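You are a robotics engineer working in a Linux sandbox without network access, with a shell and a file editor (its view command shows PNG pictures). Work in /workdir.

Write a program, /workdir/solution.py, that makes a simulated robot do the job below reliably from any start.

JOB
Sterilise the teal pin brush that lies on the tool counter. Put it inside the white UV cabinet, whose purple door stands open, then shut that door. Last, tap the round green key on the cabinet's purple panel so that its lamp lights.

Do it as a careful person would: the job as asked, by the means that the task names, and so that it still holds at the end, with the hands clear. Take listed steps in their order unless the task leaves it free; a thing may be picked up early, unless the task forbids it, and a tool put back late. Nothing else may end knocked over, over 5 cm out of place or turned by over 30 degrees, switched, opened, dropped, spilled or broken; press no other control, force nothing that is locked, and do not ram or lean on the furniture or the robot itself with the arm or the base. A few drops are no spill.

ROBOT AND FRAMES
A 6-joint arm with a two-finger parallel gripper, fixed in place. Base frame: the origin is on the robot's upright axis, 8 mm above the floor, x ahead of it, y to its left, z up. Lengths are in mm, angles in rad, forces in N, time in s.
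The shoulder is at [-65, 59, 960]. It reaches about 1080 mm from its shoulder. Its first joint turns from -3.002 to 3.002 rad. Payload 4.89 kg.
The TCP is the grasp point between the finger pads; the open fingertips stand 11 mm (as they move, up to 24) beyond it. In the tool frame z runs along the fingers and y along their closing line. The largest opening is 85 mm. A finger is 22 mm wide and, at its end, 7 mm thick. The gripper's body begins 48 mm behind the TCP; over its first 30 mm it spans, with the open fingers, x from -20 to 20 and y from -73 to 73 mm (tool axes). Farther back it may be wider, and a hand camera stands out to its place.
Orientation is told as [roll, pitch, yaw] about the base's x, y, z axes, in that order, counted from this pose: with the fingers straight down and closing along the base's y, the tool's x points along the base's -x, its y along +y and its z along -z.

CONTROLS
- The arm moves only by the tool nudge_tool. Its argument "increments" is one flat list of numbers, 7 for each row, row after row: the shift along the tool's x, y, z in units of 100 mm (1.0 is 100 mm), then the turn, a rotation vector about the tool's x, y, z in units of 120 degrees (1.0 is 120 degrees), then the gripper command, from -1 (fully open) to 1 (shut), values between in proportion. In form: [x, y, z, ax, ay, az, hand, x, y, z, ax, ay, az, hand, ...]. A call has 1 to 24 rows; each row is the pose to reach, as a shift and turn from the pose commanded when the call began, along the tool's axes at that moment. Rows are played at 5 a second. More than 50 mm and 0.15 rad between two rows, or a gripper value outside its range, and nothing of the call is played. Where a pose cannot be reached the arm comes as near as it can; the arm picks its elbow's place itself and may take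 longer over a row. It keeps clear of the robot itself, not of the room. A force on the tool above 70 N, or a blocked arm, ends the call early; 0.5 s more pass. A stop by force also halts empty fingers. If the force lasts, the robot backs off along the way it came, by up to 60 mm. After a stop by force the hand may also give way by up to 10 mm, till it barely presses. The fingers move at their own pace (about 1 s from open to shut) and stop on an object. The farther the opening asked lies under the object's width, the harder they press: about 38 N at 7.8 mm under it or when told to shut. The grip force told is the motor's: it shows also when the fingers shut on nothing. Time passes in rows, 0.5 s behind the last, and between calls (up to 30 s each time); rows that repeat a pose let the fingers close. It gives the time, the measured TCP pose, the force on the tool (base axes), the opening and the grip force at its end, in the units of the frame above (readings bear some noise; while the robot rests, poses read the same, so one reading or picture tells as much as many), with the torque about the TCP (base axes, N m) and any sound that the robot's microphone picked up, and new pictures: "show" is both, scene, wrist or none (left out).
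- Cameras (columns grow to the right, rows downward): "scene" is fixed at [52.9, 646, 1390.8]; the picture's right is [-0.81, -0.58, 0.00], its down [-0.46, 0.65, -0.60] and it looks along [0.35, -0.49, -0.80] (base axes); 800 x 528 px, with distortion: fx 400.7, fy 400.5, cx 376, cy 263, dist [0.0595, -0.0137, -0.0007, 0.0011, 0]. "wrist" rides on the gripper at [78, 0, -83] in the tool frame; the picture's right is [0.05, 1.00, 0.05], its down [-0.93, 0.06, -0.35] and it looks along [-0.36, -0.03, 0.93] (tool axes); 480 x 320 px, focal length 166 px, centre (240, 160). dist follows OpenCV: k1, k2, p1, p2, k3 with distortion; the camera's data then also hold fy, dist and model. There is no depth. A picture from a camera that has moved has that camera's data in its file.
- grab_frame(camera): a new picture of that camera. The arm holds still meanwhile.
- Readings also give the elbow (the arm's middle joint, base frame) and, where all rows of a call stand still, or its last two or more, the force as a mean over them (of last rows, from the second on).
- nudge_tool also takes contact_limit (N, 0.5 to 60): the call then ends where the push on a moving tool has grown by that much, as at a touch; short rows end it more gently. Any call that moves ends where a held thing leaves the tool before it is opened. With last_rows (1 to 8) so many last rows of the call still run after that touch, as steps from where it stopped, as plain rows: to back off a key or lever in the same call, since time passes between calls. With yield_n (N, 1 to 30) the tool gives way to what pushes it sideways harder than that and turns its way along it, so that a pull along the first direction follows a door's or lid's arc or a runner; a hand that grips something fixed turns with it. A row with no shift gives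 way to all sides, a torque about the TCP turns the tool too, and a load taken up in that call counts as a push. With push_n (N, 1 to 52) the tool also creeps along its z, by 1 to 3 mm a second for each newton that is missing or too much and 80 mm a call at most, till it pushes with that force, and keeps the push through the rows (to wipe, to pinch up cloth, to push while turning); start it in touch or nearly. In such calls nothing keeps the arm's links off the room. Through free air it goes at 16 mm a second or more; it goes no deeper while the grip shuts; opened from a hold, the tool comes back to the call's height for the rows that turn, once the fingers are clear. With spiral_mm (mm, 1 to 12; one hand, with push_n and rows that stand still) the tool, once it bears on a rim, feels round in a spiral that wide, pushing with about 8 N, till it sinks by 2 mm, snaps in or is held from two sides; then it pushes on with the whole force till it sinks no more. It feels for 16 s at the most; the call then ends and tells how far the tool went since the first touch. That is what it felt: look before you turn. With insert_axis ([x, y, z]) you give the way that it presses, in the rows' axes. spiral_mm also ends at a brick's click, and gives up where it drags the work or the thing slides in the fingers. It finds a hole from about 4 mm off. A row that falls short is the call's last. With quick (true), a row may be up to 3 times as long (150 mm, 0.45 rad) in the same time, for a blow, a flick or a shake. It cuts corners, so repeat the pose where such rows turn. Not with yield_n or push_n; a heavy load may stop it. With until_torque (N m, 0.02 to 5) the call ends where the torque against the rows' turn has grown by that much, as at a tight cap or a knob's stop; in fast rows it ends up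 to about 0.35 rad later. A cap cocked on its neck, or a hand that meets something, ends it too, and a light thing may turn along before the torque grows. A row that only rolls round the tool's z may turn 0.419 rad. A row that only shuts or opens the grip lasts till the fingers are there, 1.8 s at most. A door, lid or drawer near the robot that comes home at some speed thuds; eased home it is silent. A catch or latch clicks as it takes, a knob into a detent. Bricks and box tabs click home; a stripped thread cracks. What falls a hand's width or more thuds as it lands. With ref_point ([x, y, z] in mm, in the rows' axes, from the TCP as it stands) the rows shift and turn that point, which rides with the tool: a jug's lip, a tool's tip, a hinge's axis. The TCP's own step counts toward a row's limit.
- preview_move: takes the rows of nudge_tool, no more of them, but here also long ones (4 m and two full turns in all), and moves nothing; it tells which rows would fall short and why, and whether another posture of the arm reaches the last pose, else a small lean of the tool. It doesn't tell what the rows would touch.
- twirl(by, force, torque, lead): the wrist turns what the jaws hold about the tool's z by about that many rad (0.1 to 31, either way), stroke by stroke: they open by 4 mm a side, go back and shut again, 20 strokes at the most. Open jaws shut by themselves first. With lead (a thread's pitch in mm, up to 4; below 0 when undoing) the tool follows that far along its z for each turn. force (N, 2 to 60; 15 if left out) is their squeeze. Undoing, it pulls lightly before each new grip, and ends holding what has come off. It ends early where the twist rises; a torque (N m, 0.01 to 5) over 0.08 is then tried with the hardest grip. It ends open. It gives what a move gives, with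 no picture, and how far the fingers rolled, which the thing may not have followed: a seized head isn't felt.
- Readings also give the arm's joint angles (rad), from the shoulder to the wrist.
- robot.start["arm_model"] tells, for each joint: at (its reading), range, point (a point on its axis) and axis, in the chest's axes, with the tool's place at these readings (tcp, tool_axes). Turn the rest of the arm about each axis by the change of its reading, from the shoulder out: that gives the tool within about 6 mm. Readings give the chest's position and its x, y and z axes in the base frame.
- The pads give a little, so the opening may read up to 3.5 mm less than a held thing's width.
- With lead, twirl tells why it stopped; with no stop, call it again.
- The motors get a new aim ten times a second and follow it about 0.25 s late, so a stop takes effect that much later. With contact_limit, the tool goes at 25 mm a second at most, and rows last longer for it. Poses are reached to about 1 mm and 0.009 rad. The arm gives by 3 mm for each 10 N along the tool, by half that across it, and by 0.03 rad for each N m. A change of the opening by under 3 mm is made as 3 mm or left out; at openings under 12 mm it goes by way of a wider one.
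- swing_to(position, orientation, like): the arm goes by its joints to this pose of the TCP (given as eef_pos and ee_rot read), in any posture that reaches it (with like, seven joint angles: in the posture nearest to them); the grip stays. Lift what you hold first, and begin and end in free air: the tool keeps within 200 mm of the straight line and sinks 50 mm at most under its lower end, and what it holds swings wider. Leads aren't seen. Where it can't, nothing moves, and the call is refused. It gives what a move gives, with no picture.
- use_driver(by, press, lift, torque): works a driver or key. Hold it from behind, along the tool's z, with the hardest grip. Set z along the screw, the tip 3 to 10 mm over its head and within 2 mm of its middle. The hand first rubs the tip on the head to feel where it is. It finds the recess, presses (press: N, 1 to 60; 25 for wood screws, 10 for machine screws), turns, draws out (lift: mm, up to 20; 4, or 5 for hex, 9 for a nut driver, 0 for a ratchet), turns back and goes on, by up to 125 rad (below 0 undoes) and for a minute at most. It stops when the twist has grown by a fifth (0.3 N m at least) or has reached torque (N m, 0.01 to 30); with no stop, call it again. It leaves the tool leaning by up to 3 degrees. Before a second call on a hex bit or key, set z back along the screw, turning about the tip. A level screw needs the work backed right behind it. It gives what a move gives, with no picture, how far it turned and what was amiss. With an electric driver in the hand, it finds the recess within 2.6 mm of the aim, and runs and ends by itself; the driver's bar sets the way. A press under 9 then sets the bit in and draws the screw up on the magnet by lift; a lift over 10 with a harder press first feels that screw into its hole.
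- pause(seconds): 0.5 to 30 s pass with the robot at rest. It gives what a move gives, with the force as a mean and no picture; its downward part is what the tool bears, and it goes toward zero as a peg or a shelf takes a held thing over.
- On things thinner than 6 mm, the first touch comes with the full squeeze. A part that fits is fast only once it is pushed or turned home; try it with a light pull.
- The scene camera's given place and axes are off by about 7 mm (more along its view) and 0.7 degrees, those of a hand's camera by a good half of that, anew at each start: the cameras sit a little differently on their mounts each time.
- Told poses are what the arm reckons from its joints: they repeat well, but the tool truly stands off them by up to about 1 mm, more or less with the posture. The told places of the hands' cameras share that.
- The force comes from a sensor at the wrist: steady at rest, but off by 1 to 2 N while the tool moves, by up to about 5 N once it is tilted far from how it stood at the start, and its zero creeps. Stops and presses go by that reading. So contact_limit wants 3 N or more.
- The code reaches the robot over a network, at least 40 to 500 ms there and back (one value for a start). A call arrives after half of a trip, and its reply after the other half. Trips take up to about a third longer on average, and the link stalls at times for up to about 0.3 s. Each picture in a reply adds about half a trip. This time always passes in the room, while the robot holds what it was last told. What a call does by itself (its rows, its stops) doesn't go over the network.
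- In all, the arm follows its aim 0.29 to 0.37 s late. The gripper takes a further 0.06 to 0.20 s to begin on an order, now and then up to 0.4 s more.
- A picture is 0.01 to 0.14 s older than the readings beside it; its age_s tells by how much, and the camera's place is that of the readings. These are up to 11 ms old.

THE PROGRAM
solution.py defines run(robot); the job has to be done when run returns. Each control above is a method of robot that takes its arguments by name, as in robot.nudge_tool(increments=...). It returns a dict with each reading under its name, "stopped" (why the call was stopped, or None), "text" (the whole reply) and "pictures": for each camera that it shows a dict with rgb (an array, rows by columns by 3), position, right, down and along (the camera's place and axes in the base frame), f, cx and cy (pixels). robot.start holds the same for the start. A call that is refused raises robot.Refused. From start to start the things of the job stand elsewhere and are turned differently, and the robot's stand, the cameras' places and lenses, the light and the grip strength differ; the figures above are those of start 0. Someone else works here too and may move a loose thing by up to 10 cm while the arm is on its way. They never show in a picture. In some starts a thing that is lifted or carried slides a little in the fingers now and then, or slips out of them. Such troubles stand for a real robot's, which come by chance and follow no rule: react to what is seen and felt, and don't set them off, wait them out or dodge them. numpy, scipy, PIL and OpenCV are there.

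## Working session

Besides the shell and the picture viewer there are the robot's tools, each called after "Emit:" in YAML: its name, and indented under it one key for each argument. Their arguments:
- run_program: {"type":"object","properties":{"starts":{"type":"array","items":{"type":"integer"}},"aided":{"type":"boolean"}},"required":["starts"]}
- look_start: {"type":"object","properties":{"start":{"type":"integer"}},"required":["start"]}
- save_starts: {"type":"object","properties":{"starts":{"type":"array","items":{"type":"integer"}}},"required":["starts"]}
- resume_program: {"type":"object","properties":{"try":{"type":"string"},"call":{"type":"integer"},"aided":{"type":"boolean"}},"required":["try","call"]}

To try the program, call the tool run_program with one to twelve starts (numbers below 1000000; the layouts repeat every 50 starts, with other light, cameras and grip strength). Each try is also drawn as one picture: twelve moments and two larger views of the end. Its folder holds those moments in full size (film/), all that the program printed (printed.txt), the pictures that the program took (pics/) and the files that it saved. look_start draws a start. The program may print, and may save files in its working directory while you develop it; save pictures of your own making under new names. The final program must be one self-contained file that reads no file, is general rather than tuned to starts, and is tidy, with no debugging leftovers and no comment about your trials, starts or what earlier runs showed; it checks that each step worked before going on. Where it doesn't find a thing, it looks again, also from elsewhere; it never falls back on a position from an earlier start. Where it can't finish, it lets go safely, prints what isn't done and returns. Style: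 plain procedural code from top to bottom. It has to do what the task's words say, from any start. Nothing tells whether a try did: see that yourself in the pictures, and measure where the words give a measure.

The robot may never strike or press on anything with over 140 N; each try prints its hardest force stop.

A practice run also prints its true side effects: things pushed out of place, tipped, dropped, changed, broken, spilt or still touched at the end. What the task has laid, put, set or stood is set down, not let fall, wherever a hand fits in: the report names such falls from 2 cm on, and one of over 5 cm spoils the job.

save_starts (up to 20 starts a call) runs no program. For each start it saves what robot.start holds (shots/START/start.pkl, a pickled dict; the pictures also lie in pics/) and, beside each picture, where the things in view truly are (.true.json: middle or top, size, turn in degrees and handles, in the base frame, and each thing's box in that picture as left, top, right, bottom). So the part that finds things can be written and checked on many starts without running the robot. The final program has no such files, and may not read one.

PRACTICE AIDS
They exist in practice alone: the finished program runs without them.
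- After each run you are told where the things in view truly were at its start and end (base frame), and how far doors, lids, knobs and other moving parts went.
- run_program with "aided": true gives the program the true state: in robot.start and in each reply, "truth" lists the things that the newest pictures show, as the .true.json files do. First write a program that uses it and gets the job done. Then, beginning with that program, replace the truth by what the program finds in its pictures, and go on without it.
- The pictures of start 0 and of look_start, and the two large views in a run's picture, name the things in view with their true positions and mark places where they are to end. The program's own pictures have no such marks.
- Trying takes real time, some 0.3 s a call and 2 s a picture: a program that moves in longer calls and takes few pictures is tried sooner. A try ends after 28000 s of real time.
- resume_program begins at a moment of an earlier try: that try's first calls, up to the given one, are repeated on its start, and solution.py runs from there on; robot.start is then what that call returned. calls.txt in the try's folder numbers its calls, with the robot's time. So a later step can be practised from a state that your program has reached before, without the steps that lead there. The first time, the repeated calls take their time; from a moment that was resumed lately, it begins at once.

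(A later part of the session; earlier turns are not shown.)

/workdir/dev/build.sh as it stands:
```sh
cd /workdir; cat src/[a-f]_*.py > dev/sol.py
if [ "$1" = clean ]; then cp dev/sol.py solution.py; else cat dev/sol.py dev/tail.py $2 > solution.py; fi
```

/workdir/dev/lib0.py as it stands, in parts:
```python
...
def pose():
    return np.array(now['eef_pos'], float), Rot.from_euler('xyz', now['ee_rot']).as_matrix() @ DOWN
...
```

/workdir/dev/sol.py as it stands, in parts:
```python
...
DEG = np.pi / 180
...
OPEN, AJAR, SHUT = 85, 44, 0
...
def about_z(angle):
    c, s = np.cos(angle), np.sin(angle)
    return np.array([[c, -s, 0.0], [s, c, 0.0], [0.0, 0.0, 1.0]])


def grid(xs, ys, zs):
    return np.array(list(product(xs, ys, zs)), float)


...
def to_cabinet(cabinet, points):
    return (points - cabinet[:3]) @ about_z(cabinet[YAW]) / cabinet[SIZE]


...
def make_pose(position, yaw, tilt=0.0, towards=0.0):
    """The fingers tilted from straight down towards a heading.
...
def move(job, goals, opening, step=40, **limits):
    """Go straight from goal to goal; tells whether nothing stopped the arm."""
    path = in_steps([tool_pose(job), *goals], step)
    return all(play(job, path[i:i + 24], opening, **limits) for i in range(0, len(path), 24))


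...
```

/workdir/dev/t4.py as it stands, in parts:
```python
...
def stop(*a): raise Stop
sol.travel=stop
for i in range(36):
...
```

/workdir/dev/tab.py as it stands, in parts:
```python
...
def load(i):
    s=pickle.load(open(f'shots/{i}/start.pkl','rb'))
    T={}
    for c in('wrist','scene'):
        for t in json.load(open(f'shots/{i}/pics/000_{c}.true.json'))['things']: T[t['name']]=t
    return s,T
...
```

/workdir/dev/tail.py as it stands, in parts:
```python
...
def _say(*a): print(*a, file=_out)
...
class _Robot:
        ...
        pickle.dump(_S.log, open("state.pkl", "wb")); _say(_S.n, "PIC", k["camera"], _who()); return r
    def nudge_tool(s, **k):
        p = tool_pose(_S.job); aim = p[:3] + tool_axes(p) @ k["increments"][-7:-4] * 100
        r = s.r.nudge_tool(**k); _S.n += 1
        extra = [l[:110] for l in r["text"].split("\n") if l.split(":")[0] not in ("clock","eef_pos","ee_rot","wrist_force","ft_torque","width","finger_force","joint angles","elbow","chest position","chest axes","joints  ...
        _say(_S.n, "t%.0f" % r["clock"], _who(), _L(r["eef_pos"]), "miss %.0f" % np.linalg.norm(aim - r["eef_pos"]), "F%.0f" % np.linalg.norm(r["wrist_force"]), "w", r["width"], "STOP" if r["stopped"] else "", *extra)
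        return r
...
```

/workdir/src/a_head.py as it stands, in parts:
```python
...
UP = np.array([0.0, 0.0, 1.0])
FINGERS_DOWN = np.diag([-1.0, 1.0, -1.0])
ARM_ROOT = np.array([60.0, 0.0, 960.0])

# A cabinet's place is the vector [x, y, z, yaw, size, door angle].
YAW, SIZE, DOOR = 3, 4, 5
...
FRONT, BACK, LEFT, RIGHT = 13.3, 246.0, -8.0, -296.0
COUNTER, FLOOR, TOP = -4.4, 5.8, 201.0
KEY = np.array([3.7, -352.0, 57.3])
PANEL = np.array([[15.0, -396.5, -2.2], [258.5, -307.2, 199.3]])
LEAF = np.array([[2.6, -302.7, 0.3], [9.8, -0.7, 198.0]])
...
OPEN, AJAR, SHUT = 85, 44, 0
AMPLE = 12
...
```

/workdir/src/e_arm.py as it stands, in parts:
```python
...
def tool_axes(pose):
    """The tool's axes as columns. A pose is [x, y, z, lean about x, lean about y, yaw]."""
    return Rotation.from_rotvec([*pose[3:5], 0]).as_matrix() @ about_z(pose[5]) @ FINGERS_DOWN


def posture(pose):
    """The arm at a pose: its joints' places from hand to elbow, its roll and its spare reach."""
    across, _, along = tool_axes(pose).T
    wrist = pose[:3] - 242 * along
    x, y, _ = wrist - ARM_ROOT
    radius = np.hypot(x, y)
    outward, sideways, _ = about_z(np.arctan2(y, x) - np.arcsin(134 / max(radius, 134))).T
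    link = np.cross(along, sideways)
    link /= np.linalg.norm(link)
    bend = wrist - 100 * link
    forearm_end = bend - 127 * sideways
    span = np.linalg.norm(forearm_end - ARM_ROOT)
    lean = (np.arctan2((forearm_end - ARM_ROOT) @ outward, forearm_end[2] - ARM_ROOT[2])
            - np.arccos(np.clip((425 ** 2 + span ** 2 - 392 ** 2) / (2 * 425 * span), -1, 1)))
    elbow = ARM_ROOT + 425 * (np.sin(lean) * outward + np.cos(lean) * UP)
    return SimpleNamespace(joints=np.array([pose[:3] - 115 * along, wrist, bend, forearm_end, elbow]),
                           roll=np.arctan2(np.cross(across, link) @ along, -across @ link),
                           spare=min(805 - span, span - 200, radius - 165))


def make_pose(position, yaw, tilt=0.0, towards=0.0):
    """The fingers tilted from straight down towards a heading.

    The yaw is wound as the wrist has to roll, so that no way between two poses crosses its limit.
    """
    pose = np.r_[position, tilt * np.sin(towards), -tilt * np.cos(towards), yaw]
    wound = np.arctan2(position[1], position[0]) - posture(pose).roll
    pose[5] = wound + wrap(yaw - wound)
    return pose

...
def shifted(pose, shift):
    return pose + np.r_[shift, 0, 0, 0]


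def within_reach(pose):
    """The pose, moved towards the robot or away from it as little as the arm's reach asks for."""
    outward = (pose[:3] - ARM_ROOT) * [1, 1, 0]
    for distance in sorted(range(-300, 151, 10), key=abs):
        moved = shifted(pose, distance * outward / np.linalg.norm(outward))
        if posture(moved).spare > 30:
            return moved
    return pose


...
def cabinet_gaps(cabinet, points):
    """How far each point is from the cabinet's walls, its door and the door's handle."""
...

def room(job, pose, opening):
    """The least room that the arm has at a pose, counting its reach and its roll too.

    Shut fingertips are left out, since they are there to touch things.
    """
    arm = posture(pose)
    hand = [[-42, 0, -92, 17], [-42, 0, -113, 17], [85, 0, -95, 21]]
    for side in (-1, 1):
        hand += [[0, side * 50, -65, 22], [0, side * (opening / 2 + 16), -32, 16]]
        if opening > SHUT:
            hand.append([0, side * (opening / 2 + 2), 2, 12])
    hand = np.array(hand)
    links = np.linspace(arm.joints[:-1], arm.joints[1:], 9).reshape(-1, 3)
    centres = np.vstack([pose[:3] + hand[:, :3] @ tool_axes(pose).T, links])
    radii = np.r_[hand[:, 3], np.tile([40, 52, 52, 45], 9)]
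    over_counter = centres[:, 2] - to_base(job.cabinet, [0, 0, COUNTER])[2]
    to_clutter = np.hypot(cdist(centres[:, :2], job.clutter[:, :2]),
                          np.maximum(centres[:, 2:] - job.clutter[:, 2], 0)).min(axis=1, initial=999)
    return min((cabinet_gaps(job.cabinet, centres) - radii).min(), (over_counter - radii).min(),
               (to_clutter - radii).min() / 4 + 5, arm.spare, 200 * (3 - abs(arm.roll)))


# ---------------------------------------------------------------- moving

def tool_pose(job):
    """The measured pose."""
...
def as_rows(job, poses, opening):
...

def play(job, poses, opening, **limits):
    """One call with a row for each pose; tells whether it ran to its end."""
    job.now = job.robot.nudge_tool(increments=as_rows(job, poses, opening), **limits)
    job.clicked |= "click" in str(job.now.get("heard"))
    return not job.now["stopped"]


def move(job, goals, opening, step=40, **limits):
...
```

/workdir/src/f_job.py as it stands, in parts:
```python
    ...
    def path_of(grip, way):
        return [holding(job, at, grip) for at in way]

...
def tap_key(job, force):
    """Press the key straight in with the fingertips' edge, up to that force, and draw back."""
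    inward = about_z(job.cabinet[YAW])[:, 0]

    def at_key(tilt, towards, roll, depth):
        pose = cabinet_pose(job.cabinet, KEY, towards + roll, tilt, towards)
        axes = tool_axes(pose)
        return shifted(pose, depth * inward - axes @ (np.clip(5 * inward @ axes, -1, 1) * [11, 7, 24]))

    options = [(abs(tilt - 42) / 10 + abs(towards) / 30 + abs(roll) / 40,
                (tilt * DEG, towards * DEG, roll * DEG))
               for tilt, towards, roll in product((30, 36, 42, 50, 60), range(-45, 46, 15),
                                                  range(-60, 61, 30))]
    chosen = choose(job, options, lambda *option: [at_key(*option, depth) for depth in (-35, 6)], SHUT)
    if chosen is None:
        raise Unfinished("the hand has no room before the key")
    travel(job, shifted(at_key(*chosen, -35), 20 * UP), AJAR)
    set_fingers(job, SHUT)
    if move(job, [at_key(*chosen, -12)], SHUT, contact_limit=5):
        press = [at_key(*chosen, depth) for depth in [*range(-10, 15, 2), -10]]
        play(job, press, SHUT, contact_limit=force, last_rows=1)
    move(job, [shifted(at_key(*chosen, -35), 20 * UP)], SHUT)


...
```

```bash
cd /workdir && python3 - <<'E'
def sub(f,*pairs):
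    s=open(f).read()
    for a,b in zip(pairs[::2],pairs[1::2]):
        assert s.count(a)==1,(f,a,s.count(a));s=s.replace(a,b)
    open(f,'w').write(s)
open('dev/ed.py','w').write('''def sub(f,*pairs):
    s=open(f).read()
    for a,b in zip(pairs[::2],pairs[1::2]):
        assert s.count(a)==1,(f,a,s.count(a));s=s.replace(a,b)
    open(f,'w').write(s)
def redef(f,name,text):
    import re
    s=open(f).read();i=s.index('def '+name+'(');j=s.find('\\n\\n\\n',i);j=len(s)-1 if j<0 else j
    open(f,'w').write(s[:i]+text.strip('\\n')+s[j:])
''')
import sys;sys.path.insert(0,'dev')
from ed import *
sub('src/a_head.py','ARM_ROOT = np.array([60.0, 0.0, 960.0])\n','''
# The robot: where its first two axes meet, and the mast on its stand with the mast's head.
ARM_ROOT = np.array([60.0, 0.0, 960.0])
MAST = np.array([-85.0, -180.0])
MAST_HEAD = np.array([-35.0, -180.0, 1545.0])
''')
redef('src/e_arm.py','posture','''
def posture(pose):
    """The arm at a pose.

    Gives its links as balls [x, y, z, radius], its wrist's roll, and what it has to spare before
    it is stretched out, folded up or too near the mast.
    """
    across, _, along = tool_axes(pose).T
    wrist = pose[:3] - 242 * along
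    x, y, _ = wrist - ARM_ROOT
    radius = np.hypot(x, y)
    outward, sideways, _ = about_z(np.arctan2(y, x) - np.arcsin(134 / max(radius, 134))).T
    link = np.cross(along, sideways)
    link /= np.linalg.norm(link)
    bend = wrist - 100 * link
    reach = bend - 127 * sideways - ARM_ROOT
    span = np.linalg.norm(reach)
    lean = (np.arctan2(reach @ outward, reach[2])
            - np.arccos(np.clip((425 ** 2 + span ** 2 - 392 ** 2) / (2 * 425 * span), -1, 1)))
    elbow = ARM_ROOT + 425 * (np.sin(lean) * outward + np.cos(lean) * UP)
    joints = np.c_[[pose[:3] - 115 * along, wrist, bend, ARM_ROOT + reach, elbow,
                    elbow + 138 * sideways, ARM_ROOT + 138 * sideways], [38, 50, 52, 50, 55, 60, 60]]
    balls = np.linspace(joints[:-1], joints[1:], 9).reshape(-1, 4)
    to_mast = np.minimum(np.linalg.norm(balls[:, :2] - MAST, axis=1) - 40,
                         np.linalg.norm(balls[:, :3] - MAST_HEAD, axis=1) - 80) - balls[:, 3]
    return SimpleNamespace(balls=balls,
                           roll=np.arctan2(np.cross(across, link) @ along, -across @ link),
                           spare=min(805 - span, span - 200, radius - 165, to_mast.min()))
''')
redef('src/e_arm.py','within_reach','''
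def within_reach(pose):
    """The pose, shifted on its level as little as the arm needs to be at ease there."""
    shifts = grid(range(-300, 301, 20), range(-300, 301, 20), [0])
    for shift in shifts[np.argsort(np.linalg.norm(shifts, axis=1))]:
        if posture(shifted(pose, shift)).spare > 20:
            return shifted(pose, shift)
    return pose
''')
redef('src/e_arm.py','room','''
def room(job, pose, opening):
    """The least room that the arm has at a pose, counting its reach and its roll too.

    Shut fingertips are left out, since they are there to touch things. Clutter is known only
    roughly, so it counts less, but from farther off.
    """
    arm = posture(pose)
    hand = [[-42, 0, -92, 17], [-42, 0, -113, 17], [85, 0, -95, 21]]
    for side in (-1, 1):
        hand += [[0, side * 50, -65, 22], [0, side * (opening / 2 + 16), -32, 16]]
        if opening > SHUT:
            hand.append([0, side * (opening / 2 + 2), 2, 12])
    hand = np.array(hand)
    centres = np.vstack([pose[:3] + hand[:, :3] @ tool_axes(pose).T, arm.balls[:, :3]])
    radii = np.r_[hand[:, 3], arm.balls[:, 3]]
    x, _, z = to_cabinet(job.cabinet, centres).T
    to_counter = job.cabinet[SIZE] * np.maximum(z - COUNTER, COUNTER_EDGE - x)
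    to_clutter = np.hypot(cdist(centres[:, :2], job.clutter[:, :2]),
                          np.maximum(centres[:, 2:] - job.clutter[:, 2], 0)).min(axis=1, initial=999)
    return min((cabinet_gaps(job.cabinet, centres) - radii).min(), (to_counter - radii).min(),
               (to_clutter - radii).min() / 4 + 5, arm.spare, 200 * (3 - abs(arm.roll)))
''')
sub('src/a_head.py','COUNTER, FLOOR, TOP = -4.4, 5.8, 201.0\n','COUNTER, FLOOR, TOP = -4.4, 5.8, 201.0\nCOUNTER_EDGE = -300.0\n')
redef('src/e_arm.py','play','''
def play(job, poses, opening, **limits):
    """One call with a row for each pose; tells whether it got to the last one."""
    job.now = job.robot.nudge_tool(increments=as_rows(job, poses, opening), **limits)
    job.clicked |= "heard: click" in job.now["text"]
    return not job.now["stopped"] and np.linalg.norm(job.now["eef_pos"] - poses[-1][:3]) < 9
''')
redef('src/e_arm.py','choose','''
def in_reach(job, path):
    """Whether the robot says that it can go to the path's first pose and along it."""
    poses = [*np.linspace(tool_pose(job), path[0], 4)[1:], *path[1:-1:len(path) // 20 + 1], path[-1]]
    reply = job.robot.preview_move(increments=as_rows(job, poses, AJAR))
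    return "every row is in reach" in reply["text"]


def choose(job, options, path_of, opening, least=0):
    """The option whose path leaves most room for its cost, or None where none has the least room.

    options holds pairs of a cost and an option.
    """
    best, best_score = None, -np.inf
    for cost, option in sorted(options, key=lambda pair: pair[0]):
        if AMPLE - cost <= best_score:
            break
        path = path_of(*option)
        left = min(AMPLE, *(room(job, pose, opening) for pose in path))
        if left > least and left - cost > best_score and in_reach(job, path):
            best, best_score = option, left - cost
    return best
''')
sub('src/f_job.py','product((30, 36, 42, 50, 60)','product((24, 30, 36, 42, 50, 60)')
sub('dev/tail.py','    def nudge_tool(s','''    def preview_move(s, **k):
        r = s.r.preview_move(**k); _S.n += 1; _say(_S.n, "preview", str({a: b for a, b in r.items() if b and a != "truth"})[:260]); return r
    def nudge_tool(s''')
sub('dev/t4.py','sol.travel=stop','sol.travel=stop;sol.in_reach=lambda *a:True')
E
sh dev/build.sh; python3 dev/t4.py | cut -d'|' -f2- | cat -n | grep -v -E "lane -152 0 45 r1. .*\[235.   0.\] r1. \| \[0.73 0.26 0.  \] r2. \| \[0, 0, 0, 0, 0\]"; grep -v PIC runs/007_start2/tell.txt | sed -n 13,48p | cut -c1-150
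```

```text
16 t26 look>travel [-130.2 -219.6  344.9] miss 0 F1 w 85.1 
    fit_cabinet ('[ 813.1 -142.1  932.9] yaw -51.6 size 1.042 door 104.9', '[ 0. -0. -0.][ 0. -0. -0.]') 0.1s
    find_brush [-136.2 -168.5   -4.4] h 148 score 0.92 0.1s
    choose [[-152.0, 0.0], [-66.0, 0.0, 0.79, 0.0]] room 13 0.0s
    choose [[-18.0, 0.0, 0.0, 0.0]] room 13 0.0s
18 t32 put_brush_inside>travel [-121.5 -178.2   98.2] miss 1 F1 w 44.5 
    find_brush [-132.6 -165.5   -4.4] h 148 score 0.81 0.0s
20 t36 put_brush_inside>take_brush [-116.9 -175.9   29.4] miss 1 F1 w 44.5 
21 t38 put_brush_inside>take_brush [-117.5 -174.9   15.8] miss 8 F1 w 44.5 STOP stopped in row 7: the force on the tool changed by as much as was aske
22 t40 put_brush_inside>take_brush [-117.5 -174.8   19.7] miss 1 F1 w 44.5 
23 t42 take_brush>set_fingers [-117.5 -174.9   19.8] miss 0 F0 w 22.4 
24 t49 put_brush_inside [-138.3 -158.1   33.1] miss 1 F1 w 22.1 
25 t51 put_brush_inside [-139.1 -151.7   32.8] miss 7 F2 w 22.1 STOP stopped in row 4: the force on the tool changed by as much as was asked; the comm
26 t53 put_brush_inside>let_go [-139.5 -151.8   30.8] miss 33 F2 w 22.1 STOP stopped in row 4: the force on the tool changed by as much as was asked; 
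27 t55 let_go>set_fingers [-139.4 -151.8   30.9] miss 0 F0 w 44.5 
28 t57 put_brush_inside>let_go [-139.8 -152.   107.8] miss 0 F0 w 44.5 
29 t59 look>travel [-128.9 -220.1  345.3] miss 1 F1 w 85.1 
    fit_cabinet ('[ 813.5 -142.3  932.9] yaw -51.7 size 1.042 door 104.9', '[0. 0. 0.][ 0. -0. -0.]') 0.1s
    find_brush [-124.  -153.2   -4.4] h 1 score 0.89 0.1s
    choose [[-152.0, 0.0], [-66.0, 0.0, 0.79, 0.0]] room 13 0.0s
    choose [[-66.0, 0.0, 0.79, 0.0]] room 13 0.0s
31 t62 put_brush_inside>travel [-190.3 -155.    98.2] miss 1 F1 w 44.5 
    find_brush [-123.8 -152.5   -4.4] h 1 score 0.87 0.0s
33 t66 put_brush_inside>take_brush [-189.4 -153.    29.1] miss 0 F1 w 44.5 
34 t69 put_brush_inside>take_brush [-189.3 -152.8   17. ] miss 9 F1 w 44.5 STOP stopped in row 7: the force on the tool changed by as much as was aske
35 t70 put_brush_inside>take_brush [-189.4 -154.1   20.9] miss 1 F1 w 44.5 
36 t73 take_brush>set_fingers [-189.6 -154.    21.1] miss 0 F2 w 22.4 
37 t85 put_brush_inside [  57.3 -151.4   37.8] miss 1 F1 w 22.4 
38 t87 put_brush_inside>let_go [  57.3 -151.5   32.2] miss 29 F2 w 22.4 STOP stopped in row 5: the force on the tool changed by as much as was asked; 
39 t90 let_go>set_fingers [  57.1 -151.5   32.2] miss 0 F1 w 44.5 
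40 t92 put_brush_inside>let_go [ -64.8 -151.5  108.6] miss 1 F1 w 44.5 
41 t95 look>travel [-130.5 -219.4  344.9] miss 1 F0 w 85.1 
    fit_cabinet ('[ 813.2 -142.1  932.9] yaw -51.6 size 1.042 door 105.1', '[-0.  0. -0.][ 0. -0. -0.]') 0.0s
    find_brush [ 124.2 -152.4    5.8] h 1 score 0.71 0.0s
43 t98 look>travel [ -70.2 -150.5  130.1] miss 1 F1 w 85.1 
    find_brush [ 123.9 -152.1    5.8] h 1 score 0.76 0.0sTraceback (most recent call last):
  File "/workdir/dev/t4.py", line 19, in <module>
    e=[np.abs(tool_axes(p)-Rotation.from_euler('xyz',s['ee_rot']).as_matrix()@FINGERS_DOWN).max(),A.roll-s['joint angles'][6],np.linalg.norm(A.joints[-1]-s['elbow'])]
                                                                                                                                             ^^^^^^^^
AttributeError: 'types.SimpleNamespace' object has no attribute 'joints'
```

```bash
cd /workdir && sed -i "s/np.linalg.norm(A.joints\[-1\]-s\['elbow'\])/A.spare/" dev/t4.py; python3 dev/t4.py > /tmp/t4.txt; grep -v -E "lane -152 0 45 r1. .*\[235.   0.\] r1. \| \[0.73 0.26 0.  \] r2. \| \[0, 0, 0, 0, 0\]" /tmp/t4.txt; awk '{printf "%s:%s ",$1,$5}' /tmp/t4.txt
```

```text
11 chk 4e-19 -0.00 -24 | lane -152 0 45 r13 0.0s | grip -18 0 0 0 turn -89 r13 0.0s | [235.   0.] r12 | [0.73 0.   0.52] r20 | [0, 0, 0, 0, 0]
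12 chk 0e+00 -0.00 124 | lane -122 -10 45 r13 0.0s | grip -18 0 0 0 turn -78 r13 0.0s | [235.   0.] r12 | [0.73 0.26 0.  ] r24 | [0, 0, 0, 0, 0]
14 chk 4e-19 0.00 -8 | lane -152 0 45 r13 0.0s | grip -18 0 0 0 turn -20 r13 0.0s | [235.   0.] r12 | [ 1.05 -0.52 -1.05] r10 | [20, 72, 0, 0, 0]
29 chk 2e-16 0.00 27 | lane -152 -10 38 r10 0.2s | grip -18 0 0 0 turn 35 r13 0.0s | [235.   0.] r12 | [0.42 0.   0.52] r7 | [45, 72, 45, 45, 0]
0:54 1:121 2:118 3:174 4:81 5:117 6:119 7:125 8:136 9:90 10:123 11:-24 12:124 13:123 14:-8 15:102 16:77 17:102 18:91 19:131 20:143 21:50 22:65 23:-15 24:123 25:129 26:85 27:120 28:69 29:27 30:104 31:158 32:133 33:120 34:116 35:109 
```

```bash
cd /workdir && cat > dev/probe.py <<'E'


import pickle, re
def run(robot):
    job = SimpleNamespace(robot=robot, now=robot.start, clicked=False)
    move(job, [make_pose([450, -250, 1300], -0.6)], OPEN)
    rng = np.random.default_rng(0); out = []
    for k in range(130):
        r, z, tilt, tow, roll = rng.uniform(480, 800), rng.uniform(850, 1330), rng.uniform(0, 50) * DEG, rng.uniform(-60, 60) * DEG, rng.uniform(-60, 60) * DEG
        sg = -1 if k < 110 else 1
        f = lambda b: make_pose(np.r_[60 + r * np.cos(b), r * np.sin(b), z], b + tow + roll, tilt, b + tow)
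        if posture(f(0)).spare < 25: continue
        B = sg * np.arange(0, 170, .5) * DEG; sp = np.array([posture(f(b)).spare for b in B])
        if sp.min() > 0: continue
        b0 = B[np.argmax(sp < 0)]
        poses = [f(-0.4 if sg < 0 else 0.5), f(b0 - sg * .4)] + [f(b0 + sg * d * DEG) for d in np.arange(-6, 15.1, 1)]
        try: t = robot.preview_move(increments=as_rows(job, poses, AJAR))
        except robot.Refused as e: out.append((None, str(e))); continue
        out.append((poses, {a: b for a, b in t.items()}))
    pickle.dump(out, open('probe.pkl', 'wb'))
E
cat dev/sol.py dev/probe.py > solution.py
```

```text
(no output)
```

Emit:
run_program:
  starts: [3]
  aided: true

```text
start 3: the program ran to its end; ended at 82 s after 126 calls; force stops 0; side effects: none; picture: runs/008_start3/film.png
truly, at the start (base frame, mm): pin brush middle [520.0, -121.0, 863.0], turned -163.0 degrees; uv cabinet top [739.0, -272.0, 857.0], turned -134.0 degrees; uv cabinet door middle [675.0, 38.0, 945.0], turned to 105.0 degrees (shut 0.0, open 105.0); uv cabinet start button middle [528.0, -329.0, 906.0], slid to -0.0 (shut 0.0, open 4.0); flea-killing shampoo bottle middle [848.0, 130.0, 976.0], turned -142.0 degrees; face comb middle [817.0, 238.0, 851.0], turned 45.0 degrees; coarse comb middle [744.0, 54.0, 851.0], turned 89.0 degrees
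truly, at the end (base frame, mm): pin brush middle [520.0, -121.0, 863.0], turned -163.0 degrees; uv cabinet top [739.0, -272.0, 857.0], turned -134.0 degrees; uv cabinet door middle [675.0, 38.0, 945.0], turned to 105.0 degrees (shut 0.0, open 105.0); uv cabinet start button middle [528.0, -329.0, 906.0], slid to -0.0 (shut 0.0, open 4.0); uv cabinet middle [715.0, -310.0, 945.0], turned -134.0 degrees
truly, parts that move: uv cabinet door turns from 0 (shut) to 105 (open) degrees: 105 at the start, 105 to 105 on the way, 105 at the end; uv cabinet start button slides from 0 (shut) to 4 (open) mm: -0 at the start, -0 to -0 on the way, -0 at the end
```

```bash
cd /workdir && sh dev/build.sh; cat > dev/t5.py <<'E'
import pickle,re
from sol import *
np.set_printoptions(precision=0,suppress=True,linewidth=200)
O=pickle.load(open('runs/008_start3/probe.pkl','rb'))
print({k:str(v)[:500] for k,v in O[0][1].items()})
rows=[]
for P,t in O:
    if P is None: print(t);continue
    m=re.search(r'row (\d+)',t['text'])
    if not m: print(t['text'][:80],posture(P[-1]).spare);continue
    k=int(m.group(1))-1;A=posture(P[k]);b=A.balls
    d1=np.linalg.norm(b[:,:2]-MAST,axis=1)-40-b[:,3];d2=np.linalg.norm(b[:,:3]-MAST_HEAD,axis=1)-80-b[:,3];i=d1.argmin()
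    rows.append((i%6+i//6/8,'row %d ok %.0f bad %.0f | pole %.0f at %.2f z %.0f | head %.0f at %.2f'%(k,posture(P[k-1]).spare,A.spare,d1.min(),i%6+i//6/8,b[i,2],d2.min(),d2.argmin()%6+d2.argmin()//6/8),'' if "robot's body" in t['text'][:150] else t['text'][:150]))
for r in sorted(rows)[::2]: print(*r[1:])
E
python3 dev/t5.py
```

```text
{'stopped': 'None', 'text': "would fall short: row 15, 16, 17, 18, 19, 20, 21, 22, 23, 24 (row 15: the arm would meet the robot's body; short by 7.0 mm and 0.017 rad; no clear posture reaches the last pose from here; it does with the tool turned by [0.332, 0.401, -0.017] rad about the base axes)", 'would fall short': "row 15, 16, 17, 18, 19, 20, 21, 22, 23, 24 (row 15: the arm would meet the robot's body; short by 7.0 mm and 0.017 rad; no clear posture reaches the last pose from here; it does with the tool turned by [0.332, 0.401, -0.017] rad about the base axes)", 'truth': "[{'name': 'pin brush', 'centre': [520.0, -121.0, 863.0], 'size': [175.0, 77.0, 32.0], 'yaw': -163.0, 'tilt': 1, 'foot_top_z': [846.0, 880.0]}, {'name': 'uv cabinet', 'top': [739.0, -272.0, 857.0], 'size': [242.0, 174.0], 'yaw': -134.0}, {'name': 'uv cabinet door', 'centre': [675.0, 38.0, 945.0], 'handles': [[654.0, 148.0, 945.0]], 'moves': 'turns', 'axis': [0.0, 0.0, -1.0], 'pivot': [754.0, -86.0, 851.0], 'now': 105.0, 'shut_open': [0.0, 105.0]}, {'name': 'uv cabinet start button', 'centre': [52", 'pictures': '{}'}
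row 8 ok 4 bad -0 | pole -0 at 3.00 z 1344 | head 73 at 3.12 
row 7 ok 7 bad 3 | pole 3 at 3.12 z 1174 | head 150 at 3.75 
row 10 ok -6 bad -9 | pole -9 at 3.25 z 1240 | head 128 at 3.62 
row 13 ok -16 bad -20 | pole -20 at 3.25 z 1421 | head -2 at 3.25 
row 3 ok 9 bad 7 | pole 20 at 3.25 z 1419 | head 7 at 3.12 
row 8 ok 3 bad -1 | pole -1 at 3.25 z 1223 | head 138 at 3.75 
row 10 ok -4 bad -7 | pole -7 at 3.38 z 1168 | head 77 at 4.00 
row 16 ok -25 bad -28 | pole -28 at 3.38 z 1272 | head 109 at 3.75 
row 16 ok -26 bad -30 | pole -30 at 3.38 z 1331 | head 68 at 3.62 
row 16 ok -29 bad -33 | pole -33 at 3.38 z 1327 | head 74 at 3.62 
row 17 ok -29 bad -33 | pole -33 at 3.38 z 1307 | head 92 at 3.62 
row 17 ok -32 bad -36 | pole -36 at 3.38 z 1292 | head 96 at 3.62 
row 16 ok -14 bad -16 | pole 3 at 3.50 z 1440 | head -16 at 3.50 
row 16 ok -29 bad -33 | pole -33 at 3.50 z 1310 | head 75 at 3.75 
row 17 ok -28 bad -32 | pole -32 at 3.50 z 1301 | head 73 at 3.88 
row 17 ok -29 bad -32 | pole -32 at 3.50 z 1248 | head 82 at 4.00 
row 17 ok -30 bad -34 | pole -34 at 3.50 z 1258 | head 85 at 4.00 
row 17 ok -31 bad -35 | pole -35 at 3.50 z 1329 | head 71 at 3.75 
row 17 ok -33 bad -37 | pole -37 at 3.50 z 1227 | head 67 at 4.00 
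row 12 ok -8 bad -10 | pole 23 at 3.62 z 1438 | head -10 at 3.50 
row 14 ok -17 bad -21 | pole -21 at 3.62 z 1293 | head 63 at 4.00 
row 16 ok -29 bad -33 | pole -33 at 3.62 z 1363 | head 45 at 3.75 
row 17 ok -27 bad -31 | pole -31 at 3.62 z 1373 | head 40 at 3.62 
row 17 ok -31 bad -35 | pole -35 at 3.62 z 1332 | head 65 at 3.88 
row 11 ok -10 bad -13 | pole -13 at 3.75 z 1291 | head 62 at 4.00 
row 11 ok -9 bad -13 | pole -13 at 3.75 z 1341 | head 61 at 4.00 
row 12 ok -11 bad -15 | pole -15 at 3.75 z 1287 | head 61 at 4.00 
row 12 ok -12 bad -16 | pole -16 at 3.75 z 1349 | head 57 at 3.88 
row 12 ok -13 bad -17 | pole -17 at 3.75 z 1287 | head 61 at 4.00 
row 12 ok -13 bad -17 | pole -17 at 3.75 z 1355 | head 54 at 3.88 
row 13 ok -15 bad -18 | pole -18 at 3.75 z 1319 | head 61 at 4.00 
row 13 ok -15 bad -19 | pole -19 at 3.75 z 1403 | head 5 at 3.62 
row 14 ok -18 bad -21 | pole -21 at 3.75 z 1362 | head 50 at 3.75 
row 15 ok -21 bad -24 | pole -24 at 3.75 z 1350 | head 58 at 3.88 
row 12 ok -11 bad -14 | pole -14 at 3.88 z 1348 | head 61 at 4.00 
row 12 ok -12 bad -15 | pole -15 at 3.88 z 1373 | head 29 at 3.75 
row 12 ok -13 bad -17 | pole -17 at 3.88 z 1371 | head 31 at 3.75 
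row 13 ok -15 bad -19 | pole -19 at 3.88 z 1354 | head 59 at 3.88 
row 13 ok -16 bad -20 | pole -20 at 3.88 z 1299 | head 73 at 4.00 
row 13 ok -16 bad -20 | pole -20 at 3.88 z 1302 | head 73 at 4.00 
row 13 ok -16 bad -20 | pole -20 at 3.88 z 1327 | head 67 at 4.00 
row 13 ok -16 bad -20 | pole -20 at 3.88 z 1344 | head 68 at 4.00 
row 13 ok -17 bad -21 | pole -21 at 3.88 z 1330 | head 69 at 4.00 
row 13 ok -17 bad -21 | pole -21 at 3.88 z 1337 | head 66 at 4.00 
row 14 ok -17 bad -21 | pole -21 at 3.88 z 1324 | head 73 at 4.00 
row 14 ok -19 bad -22 | pole -22 at 4.00 z 1278 | head 143 at 4.00 
row 15 ok -24 bad -27 | pole -27 at 4.00 z 1286 | head 133 at 4.00 
row 15 ok -24 bad -27 | pole -27 at 4.00 z 1326 | head 85 at 4.00 
row 16 ok -27 bad -31 | pole -31 at 4.00 z 1287 | head 132 at 4.00 
row 16 ok -27 bad -31 | pole -31 at 4.00 z 1324 | head 87 at 4.00 
row 16 ok -29 bad -33 | pole -33 at 4.00 z 1303 | head 111 at 4.00 
row 16 ok -29 bad -33 | pole -33 at 4.00 z 1311 | head 103 at 4.00 
row 16 ok -29 bad -33 | pole -33 at 4.00 z 1312 | head 101 at 4.00 
row 1 ok 111 bad 45 | pole 45 at 5.00 z 1384 | head 79 at 4.75 
row 1 ok 122 bad 41 | pole 41 at 5.00 z 1385 | head 76 at 5.00 
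row 1 ok 148 bad 41 | pole 41 at 6.00 z 960 | head 147 at 5.00 
row 1 ok 163 bad 41 | pole 41 at 6.00 z 960 | head 123 at 5.00 
row 1 ok 91 bad 41 | pole 41 at 6.00 z 960 | head 234 at 5.00 would fall short: row 2, 3, 4, 5, 6, 7, 8, 9, 10, 11, 12, 13, 14, 15, 16, 17, 18, 19, 20, 21, 22, 23, 24 (row 2: joint 6 at its end (1 is at the shoul
row 3 ok 8 bad 6 | pole 6 at 6.00 z 960 | head 90 at 5.00 
row 4 ok 6 bad 5 | pole 5 at 6.00 z 960 | head 107 at 5.00 
row 4 ok 6 bad 5 | pole 5 at 6.00 z 960 | head 228 at 5.00 
row 5 ok 5 bad 3 | pole 3 at 6.00 z 960 | head 158 at 5.00 
row 5 ok 5 bad 4 | pole 4 at 6.00 z 960 | head 160 at 5.00 
```

```bash
cd /workdir && python3 - <<'E'
import sys;sys.path.insert(0,'dev')
from ed import *
sub('src/e_arm.py','''    joints = np.c_[[pose[:3] - 115 * along, wrist, bend, ARM_ROOT + reach, elbow,
                    elbow + 138 * sideways, ARM_ROOT + 138 * sideways], [38, 50, 52, 50, 55, 60, 60]]
    balls = np.linspace(joints[:-1], joints[1:], 9).reshape(-1, 4)
''','''    forearm = np.linspace(ARM_ROOT + reach, elbow, 11)[[0, 2, 3, 10]]
    joints = np.c_[[pose[:3] - 115 * along, wrist, bend, *forearm, elbow + 138 * sideways,
                    ARM_ROOT + 138 * sideways], [38, 50, 52, 54, 52, 36, 46, 60, 66]]
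    balls = np.linspace(joints[:-1], joints[1:], 7).reshape(-1, 4)
''','radius - 165, to_mast.min())','radius - 165, 2 * to_mast.min())',
'''    return "every row is in reach" in reply["text"]''','''    return "would fall short" not in reply["text"]''')
E
sh dev/build.sh;python3 dev/t4.py > /tmp/t4.txt; grep -v -E "lane -152 0 45 r1. .*\[235.   0.\] r1. \| \[0.73 0.26 0.  \] r2. \| \[0, 0, 0, 0, 0\]" /tmp/t4.txt; awk '{printf "%s:%s ",$1,$5}' /tmp/t4.txt
```

```text
12 chk 0e+00 -0.00 218 | lane -122 -10 45 r13 0.0s | grip -18 0 0 0 turn -78 r13 0.0s | [235.   0.] r12 | [0.73 0.26 0.  ] r24 | [0, 0, 0, 0, 0]
14 chk 4e-19 0.00 2 | lane -152 0 45 r13 0.0s | grip -18 0 0 0 turn -20 r13 0.0s | [235.   0.] r12 | [ 0.73 -0.26  1.05] r14 | [0, 0, 0, 0, 0]
29 chk 2e-16 0.00 76 | lane -152 -10 38 r12 0.1s | grip -18 0 0 0 turn 35 r13 0.0s | [235.   0.] r12 | [ 1.05 -0.52 -1.05] r10 | [0, 0, 0, 0, 0]
0:118 1:202 2:186 3:183 4:181 5:203 6:191 7:191 8:273 9:167 10:253 11:-19 12:218 13:235 14:2 15:214 16:181 17:205 18:201 19:178 20:185 21:127 22:149 23:-4 24:264 25:189 26:182 27:258 28:164 29:76 30:178 31:229 32:199 33:176 34:198 35:204 
```

Emit:
run_program:
  starts: [29,11,14,15,27,79]

```text
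start 29: the program ran to its end; ended at 180 s after 82 calls; force stops 0; side effects: none; picture: runs/009_start29/film.png
truly, at the start (base frame, mm): pin brush middle [230.0, -471.0, 935.0], turned -91.0 degrees; uv cabinet top [386.0, -705.0, 929.0], turned -136.0 degrees; uv cabinet door middle [312.0, -382.0, 1023.0], turned to 98.6 degrees (shut 0.0, open 105.0); uv cabinet start button middle [159.0, -761.0, 981.0], slid to -0.0 (shut 0.0, open 4.0); neutral shampoo bottle middle [-20.0, -606.0, 1023.0], turned 156.0 degrees; uv cabinet middle [360.0, -745.0, 1023.0], turned -136.0 degrees; empty bottle middle [455.0, -359.0, 1002.0], turned 78.0 degrees; coarse comb middle [391.0, -307.0, 922.0], turned 37.0 degrees
truly, at the end (base frame, mm): uv cabinet door middle [298.0, -620.0, 1023.0], turned to 0.0 degrees (shut 0.0, open 105.0); uv cabinet start button middle [159.0, -761.0, 981.0], slid to -0.0 (shut 0.0, open 4.0); neutral shampoo bottle middle [-20.0, -606.0, 1023.0], turned 156.0 degrees; uv cabinet middle [360.0, -745.0, 1023.0], turned -136.0 degrees
truly, parts that move: uv cabinet door turns from 0 (shut) to 105 (open) degrees: 98.6 at the start, -0 to 98.6 on the way, 0 at the end; uv cabinet start button slides from 0 (shut) to 4 (open) mm: -0 at the start, -0 to -0 on the way, -0 at the end; ultrasonic bath button slides from 0 (shut) to 4 (open) mm: -0 at the start, -0 to -0 on the way, -0 at the end
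Done: the brush is inside, the door is shut and the lamp is lit.

start 11: the program ran to its end; ended at 151 s after 81 calls; force stops 0; side effects: none; picture: runs/009_start11/film.png
truly, at the start (base frame, mm): pin brush middle [267.0, -522.0, 856.0], turned -1.0 degrees; uv cabinet door middle [450.0, -519.0, 937.0], turned to 93.9 degrees (shut 0.0, open 105.0); uv cabinet start button middle [117.0, -670.0, 898.0], slid to -0.0 (shut 0.0, open 4.0); uv cabinet middle [259.0, -790.0, 936.0], turned 180.0 degrees
truly, at the end (base frame, mm): uv cabinet door middle [299.0, -668.0, 937.0], turned to 0.0 degrees (shut 0.0, open 105.0); uv cabinet start button middle [117.0, -670.0, 898.0], slid to -0.0 (shut 0.0, open 4.0); uv cabinet middle [259.0, -790.0, 936.0], turned 180.0 degrees
truly, parts that move: uv cabinet door turns from 0 (shut) to 105 (open) degrees: 93.9 at the start, -0 to 93.9 on the way, 0 at the end; uv cabinet start button slides from 0 (shut) to 4 (open) mm: -0 at the start, -0 to -0 on the way, -0 at the end; ultrasonic bath button slides from 0 (shut) to 4 (open) mm: -0 at the start, -0 to -0 on the way, -0 at the end
Done: the brush is inside, the door is shut and the lamp is lit.

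start 14: the program ran to its end; ended at 2 s after 2 calls; force stops 0; side effects: none; picture: runs/009_start14/film.png
truly, at the start (base frame, mm): pin brush middle [194.0, -500.0, 923.0], turned -67.0 degrees; uv cabinet top [247.0, -817.0, 916.0], turned -177.0 degrees; uv cabinet door middle [405.0, -528.0, 1010.0], turned to 99.1 degrees (shut 0.0, open 105.0); uv cabinet start button middle [40.0, -709.0, 968.0], slid to -0.0 (shut 0.0, open 4.0); uv cabinet middle [201.0, -830.0, 1009.0], turned -177.0 degrees; uv cabinet cord middle [23.0, -1022.0, 938.0]
truly, at the end (base frame, mm): pin brush middle [194.0, -500.0, 923.0], turned -67.0 degrees; uv cabinet top [247.0, -817.0, 916.0], turned -177.0 degrees; uv cabinet door middle [405.0, -528.0, 1010.0], turned to 99.1 degrees (shut 0.0, open 105.0); uv cabinet start button middle [40.0, -709.0, 968.0], slid to -0.0 (shut 0.0, open 4.0); uv cabinet middle [201.0, -830.0, 1009.0], turned -177.0 degrees; uv cabinet plug middle [11.0, -1063.0, 1040.0], turned -177.0 degrees; uv cabinet cord middle [23.0, -1022.0, 938.0]
truly, parts that move: uv cabinet door turns from 0 (shut) to 105 (open) degrees: 99.1 at the start, 99.1 to 99.1 on the way, 99.1 at the end; uv cabinet start button slides from 0 (shut) to 4 (open) mm: -0 at the start, -0 to -0 on the way, -0 at the end
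Not done: put the brush inside, shut the door, light the lamp (the arm was stopped on its way).

start 15: the program ran to its end; ended at 169 s after 82 calls; force stops 0; side effects: none; picture: runs/009_start15/film.png
truly, at the start (base frame, mm): pin brush middle [625.0, -38.0, 832.0], turned -114.0 degrees; uv cabinet top [814.0, 100.0, 827.0], turned -43.0 degrees; uv cabinet door middle [519.0, 31.0, 912.0], turned to 105.0 degrees (shut 0.0, open 105.0); uv cabinet start button middle [875.0, -101.0, 873.0], slid to -0.0 (shut 0.0, open 4.0)
truly, at the end (base frame, mm): uv cabinet door middle [742.0, 17.0, 911.0], turned to 0.0 degrees (shut 0.0, open 105.0); uv cabinet start button middle [875.0, -101.0, 872.0], slid to -0.0 (shut 0.0, open 4.0); uv cabinet middle [851.0, 78.0, 910.0], turned -43.0 degrees; coarse comb middle [424.0, 16.0, 820.0], turned 140.0 degrees
truly, parts that move: uv cabinet door turns from 0 (shut) to 105 (open) degrees: 105 at the start, -0 to 105 on the way, 0 at the end; uv cabinet start button slides from 0 (shut) to 4 (open) mm: -0 at the start, -0 to -0 on the way, -0 at the end; ultrasonic bath button slides from 0 (shut) to 4 (open) mm: -0 at the start, -0 to -0 on the way, -0 at the end; bowl cupboard door turns from 0 (shut) to 105 (open) degrees: 0 at the start, 0 to 0 on the way, 0 at the end
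Done: the brush is inside, the door is shut and the lamp is lit.

start 27: the program ran to its end; ended at 176 s after 84 calls; force stops 0; side effects: none; picture: runs/009_start27/film.png
truly, at the start (base frame, mm): pin brush middle [522.0, -161.0, 830.0], turned -147.0 degrees; uv cabinet top [822.0, -215.0, 825.0], turned -129.0 degrees; uv cabinet door middle [712.0, 55.0, 909.0], turned to 92.5 degrees (shut 0.0, open 105.0); uv cabinet start button middle [625.0, -288.0, 871.0], slid to -0.0 (shut 0.0, open 4.0); coarse comb middle [819.0, 162.0, 818.0], turned 52.0 degrees; face comb middle [811.0, 261.0, 818.0], turned 38.0 degrees; ultrasonic bath button middle [921.0, 65.0, 866.0], slid to -0.0 (shut 0.0, open 4.0)
truly, at the end (base frame, mm): uv cabinet door middle [735.0, -148.0, 909.0], turned to 0.0 degrees (shut 0.0, open 105.0); uv cabinet start button middle [625.0, -288.0, 871.0], slid to -0.0 (shut 0.0, open 4.0); uv cabinet middle [803.0, -254.0, 909.0], turned -129.0 degrees
truly, parts that move: uv cabinet door turns from 0 (shut) to 105 (open) degrees: 92.5 at the start, -0 to 92.5 on the way, 0 at the end; uv cabinet start button slides from 0 (shut) to 4 (open) mm: -0 at the start, -0 to -0 on the way, -0 at the end; ultrasonic bath button slides from 0 (shut) to 4 (open) mm: -0 at the start, -0 to -0 on the way, -0 at the end; bowl cupboard door turns from 0 (shut) to 105 (open) degrees: 0 at the start, 0 to 0 on the way, 0 at the end
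Done: the brush is inside, the door is shut and the lamp is lit.

start 79: the program ran to its end; ended at 8 s after 5 calls; force stops 0; side effects: none; picture: runs/009_start79/film.png
truly, at the start (base frame, mm): pin brush middle [230.0, -471.0, 935.0], turned -91.0 degrees; uv cabinet door middle [312.0, -382.0, 1023.0], turned to 98.6 degrees (shut 0.0, open 105.0); uv cabinet start button middle [159.0, -761.0, 981.0], slid to -0.0 (shut 0.0, open 4.0); neutral shampoo bottle middle [-20.0, -606.0, 1023.0], turned 156.0 degrees
truly, at the end (base frame, mm): pin brush middle [230.0, -471.0, 935.0], turned -91.0 degrees; uv cabinet top [386.0, -705.0, 929.0], turned -136.0 degrees; uv cabinet door middle [312.0, -382.0, 1023.0], turned to 98.6 degrees (shut 0.0, open 105.0); uv cabinet start button middle [159.0, -761.0, 981.0], slid to -0.0 (shut 0.0, open 4.0); neutral shampoo bottle middle [-20.0, -606.0, 1023.0], turned 156.0 degrees
truly, parts that move: uv cabinet door turns from 0 (shut) to 105 (open) degrees: 98.6 at the start, 98.6 to 98.6 on the way, 98.6 at the end; uv cabinet start button slides from 0 (shut) to 4 (open) mm: -0 at the start, -0 to -0 on the way, -0 at the end
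Not done: put the brush inside, shut the door, light the lamp (the arm was stopped on its way).
```

```bash
cd /workdir && cat runs/009_start14/tell.txt runs/009_start79/tell.txt | cut -c1-230; for i in 15 11 29 27; do echo "== $i"; grep -E "spot|STOP|reach,|fall short|None|glow|choose|touch in" runs/009_start$i/tell.txt | sed 's/stopped in row \([0-9]*\): the force on the tool changed.*/force r\1/' | cut -c1-190; done
```

```text
1 PIC scene survey>survey
    spot_cabinet [ 393.2 -673.6  927.7] yaw -88.0 size 0.960 door 100.0 0.1s
2 t2 survey>measure_cabinet [-255.8 -730.1 1130. ] miss 490 F1 w 85.1  out of reach, approached as far as the arm can: row 1 (row 1: the arm would meet the robot's body; short by 34
1 PIC scene survey>survey
    spot_cabinet [ 407.1 -605.6  759.9] yaw -48.0 size 0.960 door 0.0 0.2s
2 t4 survey>measure_cabinet [ 167.4 -653.8 1111.2] miss 1 F1 w 85.1 
3 PIC wrist measure_cabinet>look
    spot_cabinet None 0.2s
4 PIC wrist survey>survey
    spot_cabinet None 0.2s
5 t8 survey>survey [  21.7 -555.8 1270.4] miss 187 F1 w 85.1  out of reach, approached as far as the arm can: row 9 (row 9: the arm would meet the robot's body; short by 6.
== 15
    spot_cabinet None 0.2s
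    spot_cabinet None 0.0s
    spot_cabinet [701.7 161.  774.9] yaw 48.0 size 0.960 door 110.0 0.2s
    spot_cabinet [641.2 123.2 795.8] yaw 48.0 size 0.960 door 115.0 0.2s
    choose [[-152.0, 0.0], [-66.0, 0.0, 0.79, 0.0]] room 12 0.0s
    choose [[-18.0, 0.0, 0.0, 0.0]] room 13 0.0s
25 t40 put_brush_inside>take_brush [-110.4  -97.6   42.5] miss 8 F1 w 43.9 STOP force r2
    choose [[-152.0, 0.0], [-66.0, 0.0, 0.79, 0.0]] room 12 0.0s
    choose [[-18.0, 0.0, 0.0, 0.0]] room 13 0.0s
35 t62 put_brush_inside>take_brush [-163.5 -152.1   19.5] miss 9 F1 w 44.9 STOP force r7
40 t78 put_brush_inside>let_go [-139.9 -152.3   30.3] miss 32 F2 w 19.1 STOP force r4
    choose [[-152.0, 0.0], [-66.0, 0.0, 0.79, 0.0]] room 12 0.0s
    choose [[-66.0, 0.0, 0.79, 0.0]] room 12 0.0s
50 t93 put_brush_inside>take_brush [-188.6 -151.    21.1] miss 10 F2 w 44.6 STOP force r6
54 t110 put_brush_inside>let_go [  57.  -152.8   37. ] miss 31 F2 w 19.5 STOP force r5
    choose [235, 0.0] room 12 0.0s
68 t149 shut_door>push_door [ -11.5 -234.8  194.3] miss 12 F1 w 0.0 STOP heard: click force r9
    door_glow 25.949572 0.0s
    choose [0.73, 0.26, 0.0] room 22 0.0s
79 t165 light_lamp>tap_key [ -45.3 -351.8   69.2] miss 9 F3 w 0.0  a touch in row 11; it went on from row 14 heard: click
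    door_glow 86.62671 0.0s
== 11
    spot_cabinet [ 450.6 -676.3  777.6] yaw -88.0 size 0.960 door 105.0 0.2s
    spot_cabinet [ 442.9 -672.3  819.3] yaw -88.0 size 0.960 door 95.0 0.1s
    choose [[-152.0, 0.0], [-66.0, 0.0, 0.79, 0.0]] room 13 0.0s
    choose [[-18.0, 0.0, 0.0, 0.0]] room 13 0.0s
23 t32 put_brush_inside>take_brush [-149.7 -207.7   19.1] miss 9 F3 w 44.4 STOP force r7
    choose [[-152.0, 0.0], [-66.0, 0.0, 0.79, 0.0]] room 13 0.0s
    choose [[-18.0, 0.0, 0.0, 0.0]] room 13 0.0s
35 t53 put_brush_inside>take_brush [ -84.9 -220.9   19.3] miss 9 F2 w 44.4 STOP force r7
39 t65 put_brush_inside>let_go [-140.1 -152.5   24.2] miss 28 F2 w 19.6 STOP force r6
    choose [[-152.0, 0.0], [-66.0, 0.0, 0.79, 0.0]] room 13 0.0s
    choose [[-66.0, 0.0, 0.79, 0.0]] room 13 0.0s
49 t79 put_brush_inside>take_brush [-187.6 -152.    20.7] miss 10 F2 w 44.8 STOP force r7
53 t95 put_brush_inside>let_go [  57.1 -151.8   35.9] miss 29 F3 w 19.9 STOP force r5
    choose [235, 0.0] room 12 0.0s
67 t133 shut_door>push_door [  -8.4 -234.4  193.9] miss 10 F2 w 0.0 STOP heard: click force r11
    door_glow 36.19375 0.0s
    choose [0.73, 0.26, 0.0] room 23 0.0s
78 t147 light_lamp>tap_key [ -43.1 -351.4   67.9] miss 8 F3 w 0.0  a touch in row 11; it went on from row 14 heard: click
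    door_glow 113.39166 0.0s
== 29
    spot_cabinet [ 399.6 -569.9  871.1] yaw -48.0 size 0.960 door 115.0 0.2s
    spot_cabinet [ 391.2 -521.6  914.8] yaw -44.0 size 0.960 door 115.0 0.2s
    choose [[-152.0, -0.17], [-66.0, 0.0, 0.66, 0.0]] room 12 0.1s
    choose None 0.0s
    choose [[-18.0, 0.0, 0.0, 0.0]] room 13 0.0s
23 t39 put_brush_inside>take_brush [-161.1  -88.9   15.4] miss 7 F1 w 44.0 STOP force r8
    choose [[-152.0, -0.17], [-66.0, 0.0, 0.66, 0.0]] room 11 0.1s
    choose None 0.0s
    choose [[-18.0, 0.0, 0.0, 0.0]] room 13 0.0s
35 t62 put_brush_inside>take_brush [-108.7  -76.4   15.2] miss 7 F1 w 44.4 STOP force r8
38 t71 put_brush_inside [-136.9 -126.1   33.5] miss 6 F0 w 21.6 STOP force r11
39 t72 put_brush_inside>let_go [-137.1 -125.5   33.8] miss 35 F2 w 21.6 STOP force r3
    choose [[-152.0, -0.17], [-66.0, 0.0, 0.66, 0.0]] room 11 0.1s
    choose [[-66.0, 0.0, 0.66, 0.0]] room 9 0.0s
49 t90 put_brush_inside>take_brush [-187.1 -117.8   17.8] miss 9 F0 w 44.0 STOP force r7
53 t109 put_brush_inside>let_go [  58.6 -160.2   32. ] miss 30 F1 w 21.6 STOP force r5
    choose [235, 0.0] room 12 0.0s
67 t153 shut_door>push_door [  -8.7 -233.9  193.2] miss 11 F1 w 0.0 STOP heard: click force r10
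    door_glow 27.500507 0.0s
    choose [1.05, -0.52, -1.05] room 9 0.2s
79 t174 light_lamp>tap_key [ -38.1 -352.4   69.2] miss 7 F1 w 0.0  a touch in row 12; it went on from row 14 heard: click
    door_glow 86.60565 0.0s
== 27
    spot_cabinet [ 898.9 -130.5  758.4] yaw -40.0 size 0.960 door 95.0 0.2s
    spot_cabinet [836.9 -43.1 785.7] yaw -40.0 size 0.960 door 110.0 0.2s
    choose [[-152.0, 0.0], [-66.0, 0.0, 0.79, 0.0]] room 10 0.1s
    choose [[-18.0, 3.14, 0.0, 0.0]] room 13 0.0s
24 t38 put_brush_inside>take_brush [-160.2 -299.5   17.5] miss 7 F2 w 43.6 STOP force r8
27 t50 put_brush_inside [-121.  -134.    50.2] miss 22 F19 w 0.0 STOP force r14
    choose [[-152.0, 0.0], [-66.0, 0.0, 0.79, 0.0]] room 10 0.1s
34 preview {'text': 'would fall short: row 13, 14 (row 13: joint 6 at its end (1 is at the shoulder); short by 1.0 mm and 0.436 rad; another posture of the arm reaches the last pose)', 'woul
    choose [[-18.0, 0.0, 0.0, 0.0]] room 12 0.0s
38 t71 put_brush_inside>take_brush [-122.5 -132.3   17.4] miss 7 F2 w 44.4 STOP force r8
42 t82 put_brush_inside>let_go [-139.2 -152.2   22.5] miss 28 F2 w 19.1 STOP force r5
    choose [[-152.0, 0.0], [-66.0, 0.0, 0.79, 0.0]] room 10 0.1s
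    choose [[-66.0, 0.0, 0.79, 0.0]] room 10 0.0s
52 t98 put_brush_inside>take_brush [-189.2 -152.6   18.9] miss 8 F3 w 44.4 STOP force r7
56 t115 put_brush_inside>let_go [  56.6 -152.7   34.6] miss 29 F4 w 19.6 STOP force r5
    find_brush None 0.0s
    choose [235, 0.0] room 12 0.0s
70 t155 shut_door>push_door [  -8.3 -234.   193.9] miss 9 F2 w 0.0 STOP heard: click force r10
    door_glow 27.61827 0.0s
    choose [0.73, 0.26, 0.0] room 23 0.0s
81 t172 light_lamp>tap_key [ -43.8 -350.6   69.1] miss 8 F4 w 0.0  a touch in row 12; it went on from row 14 heard: click
    door_glow 89.34286 0.0s
```

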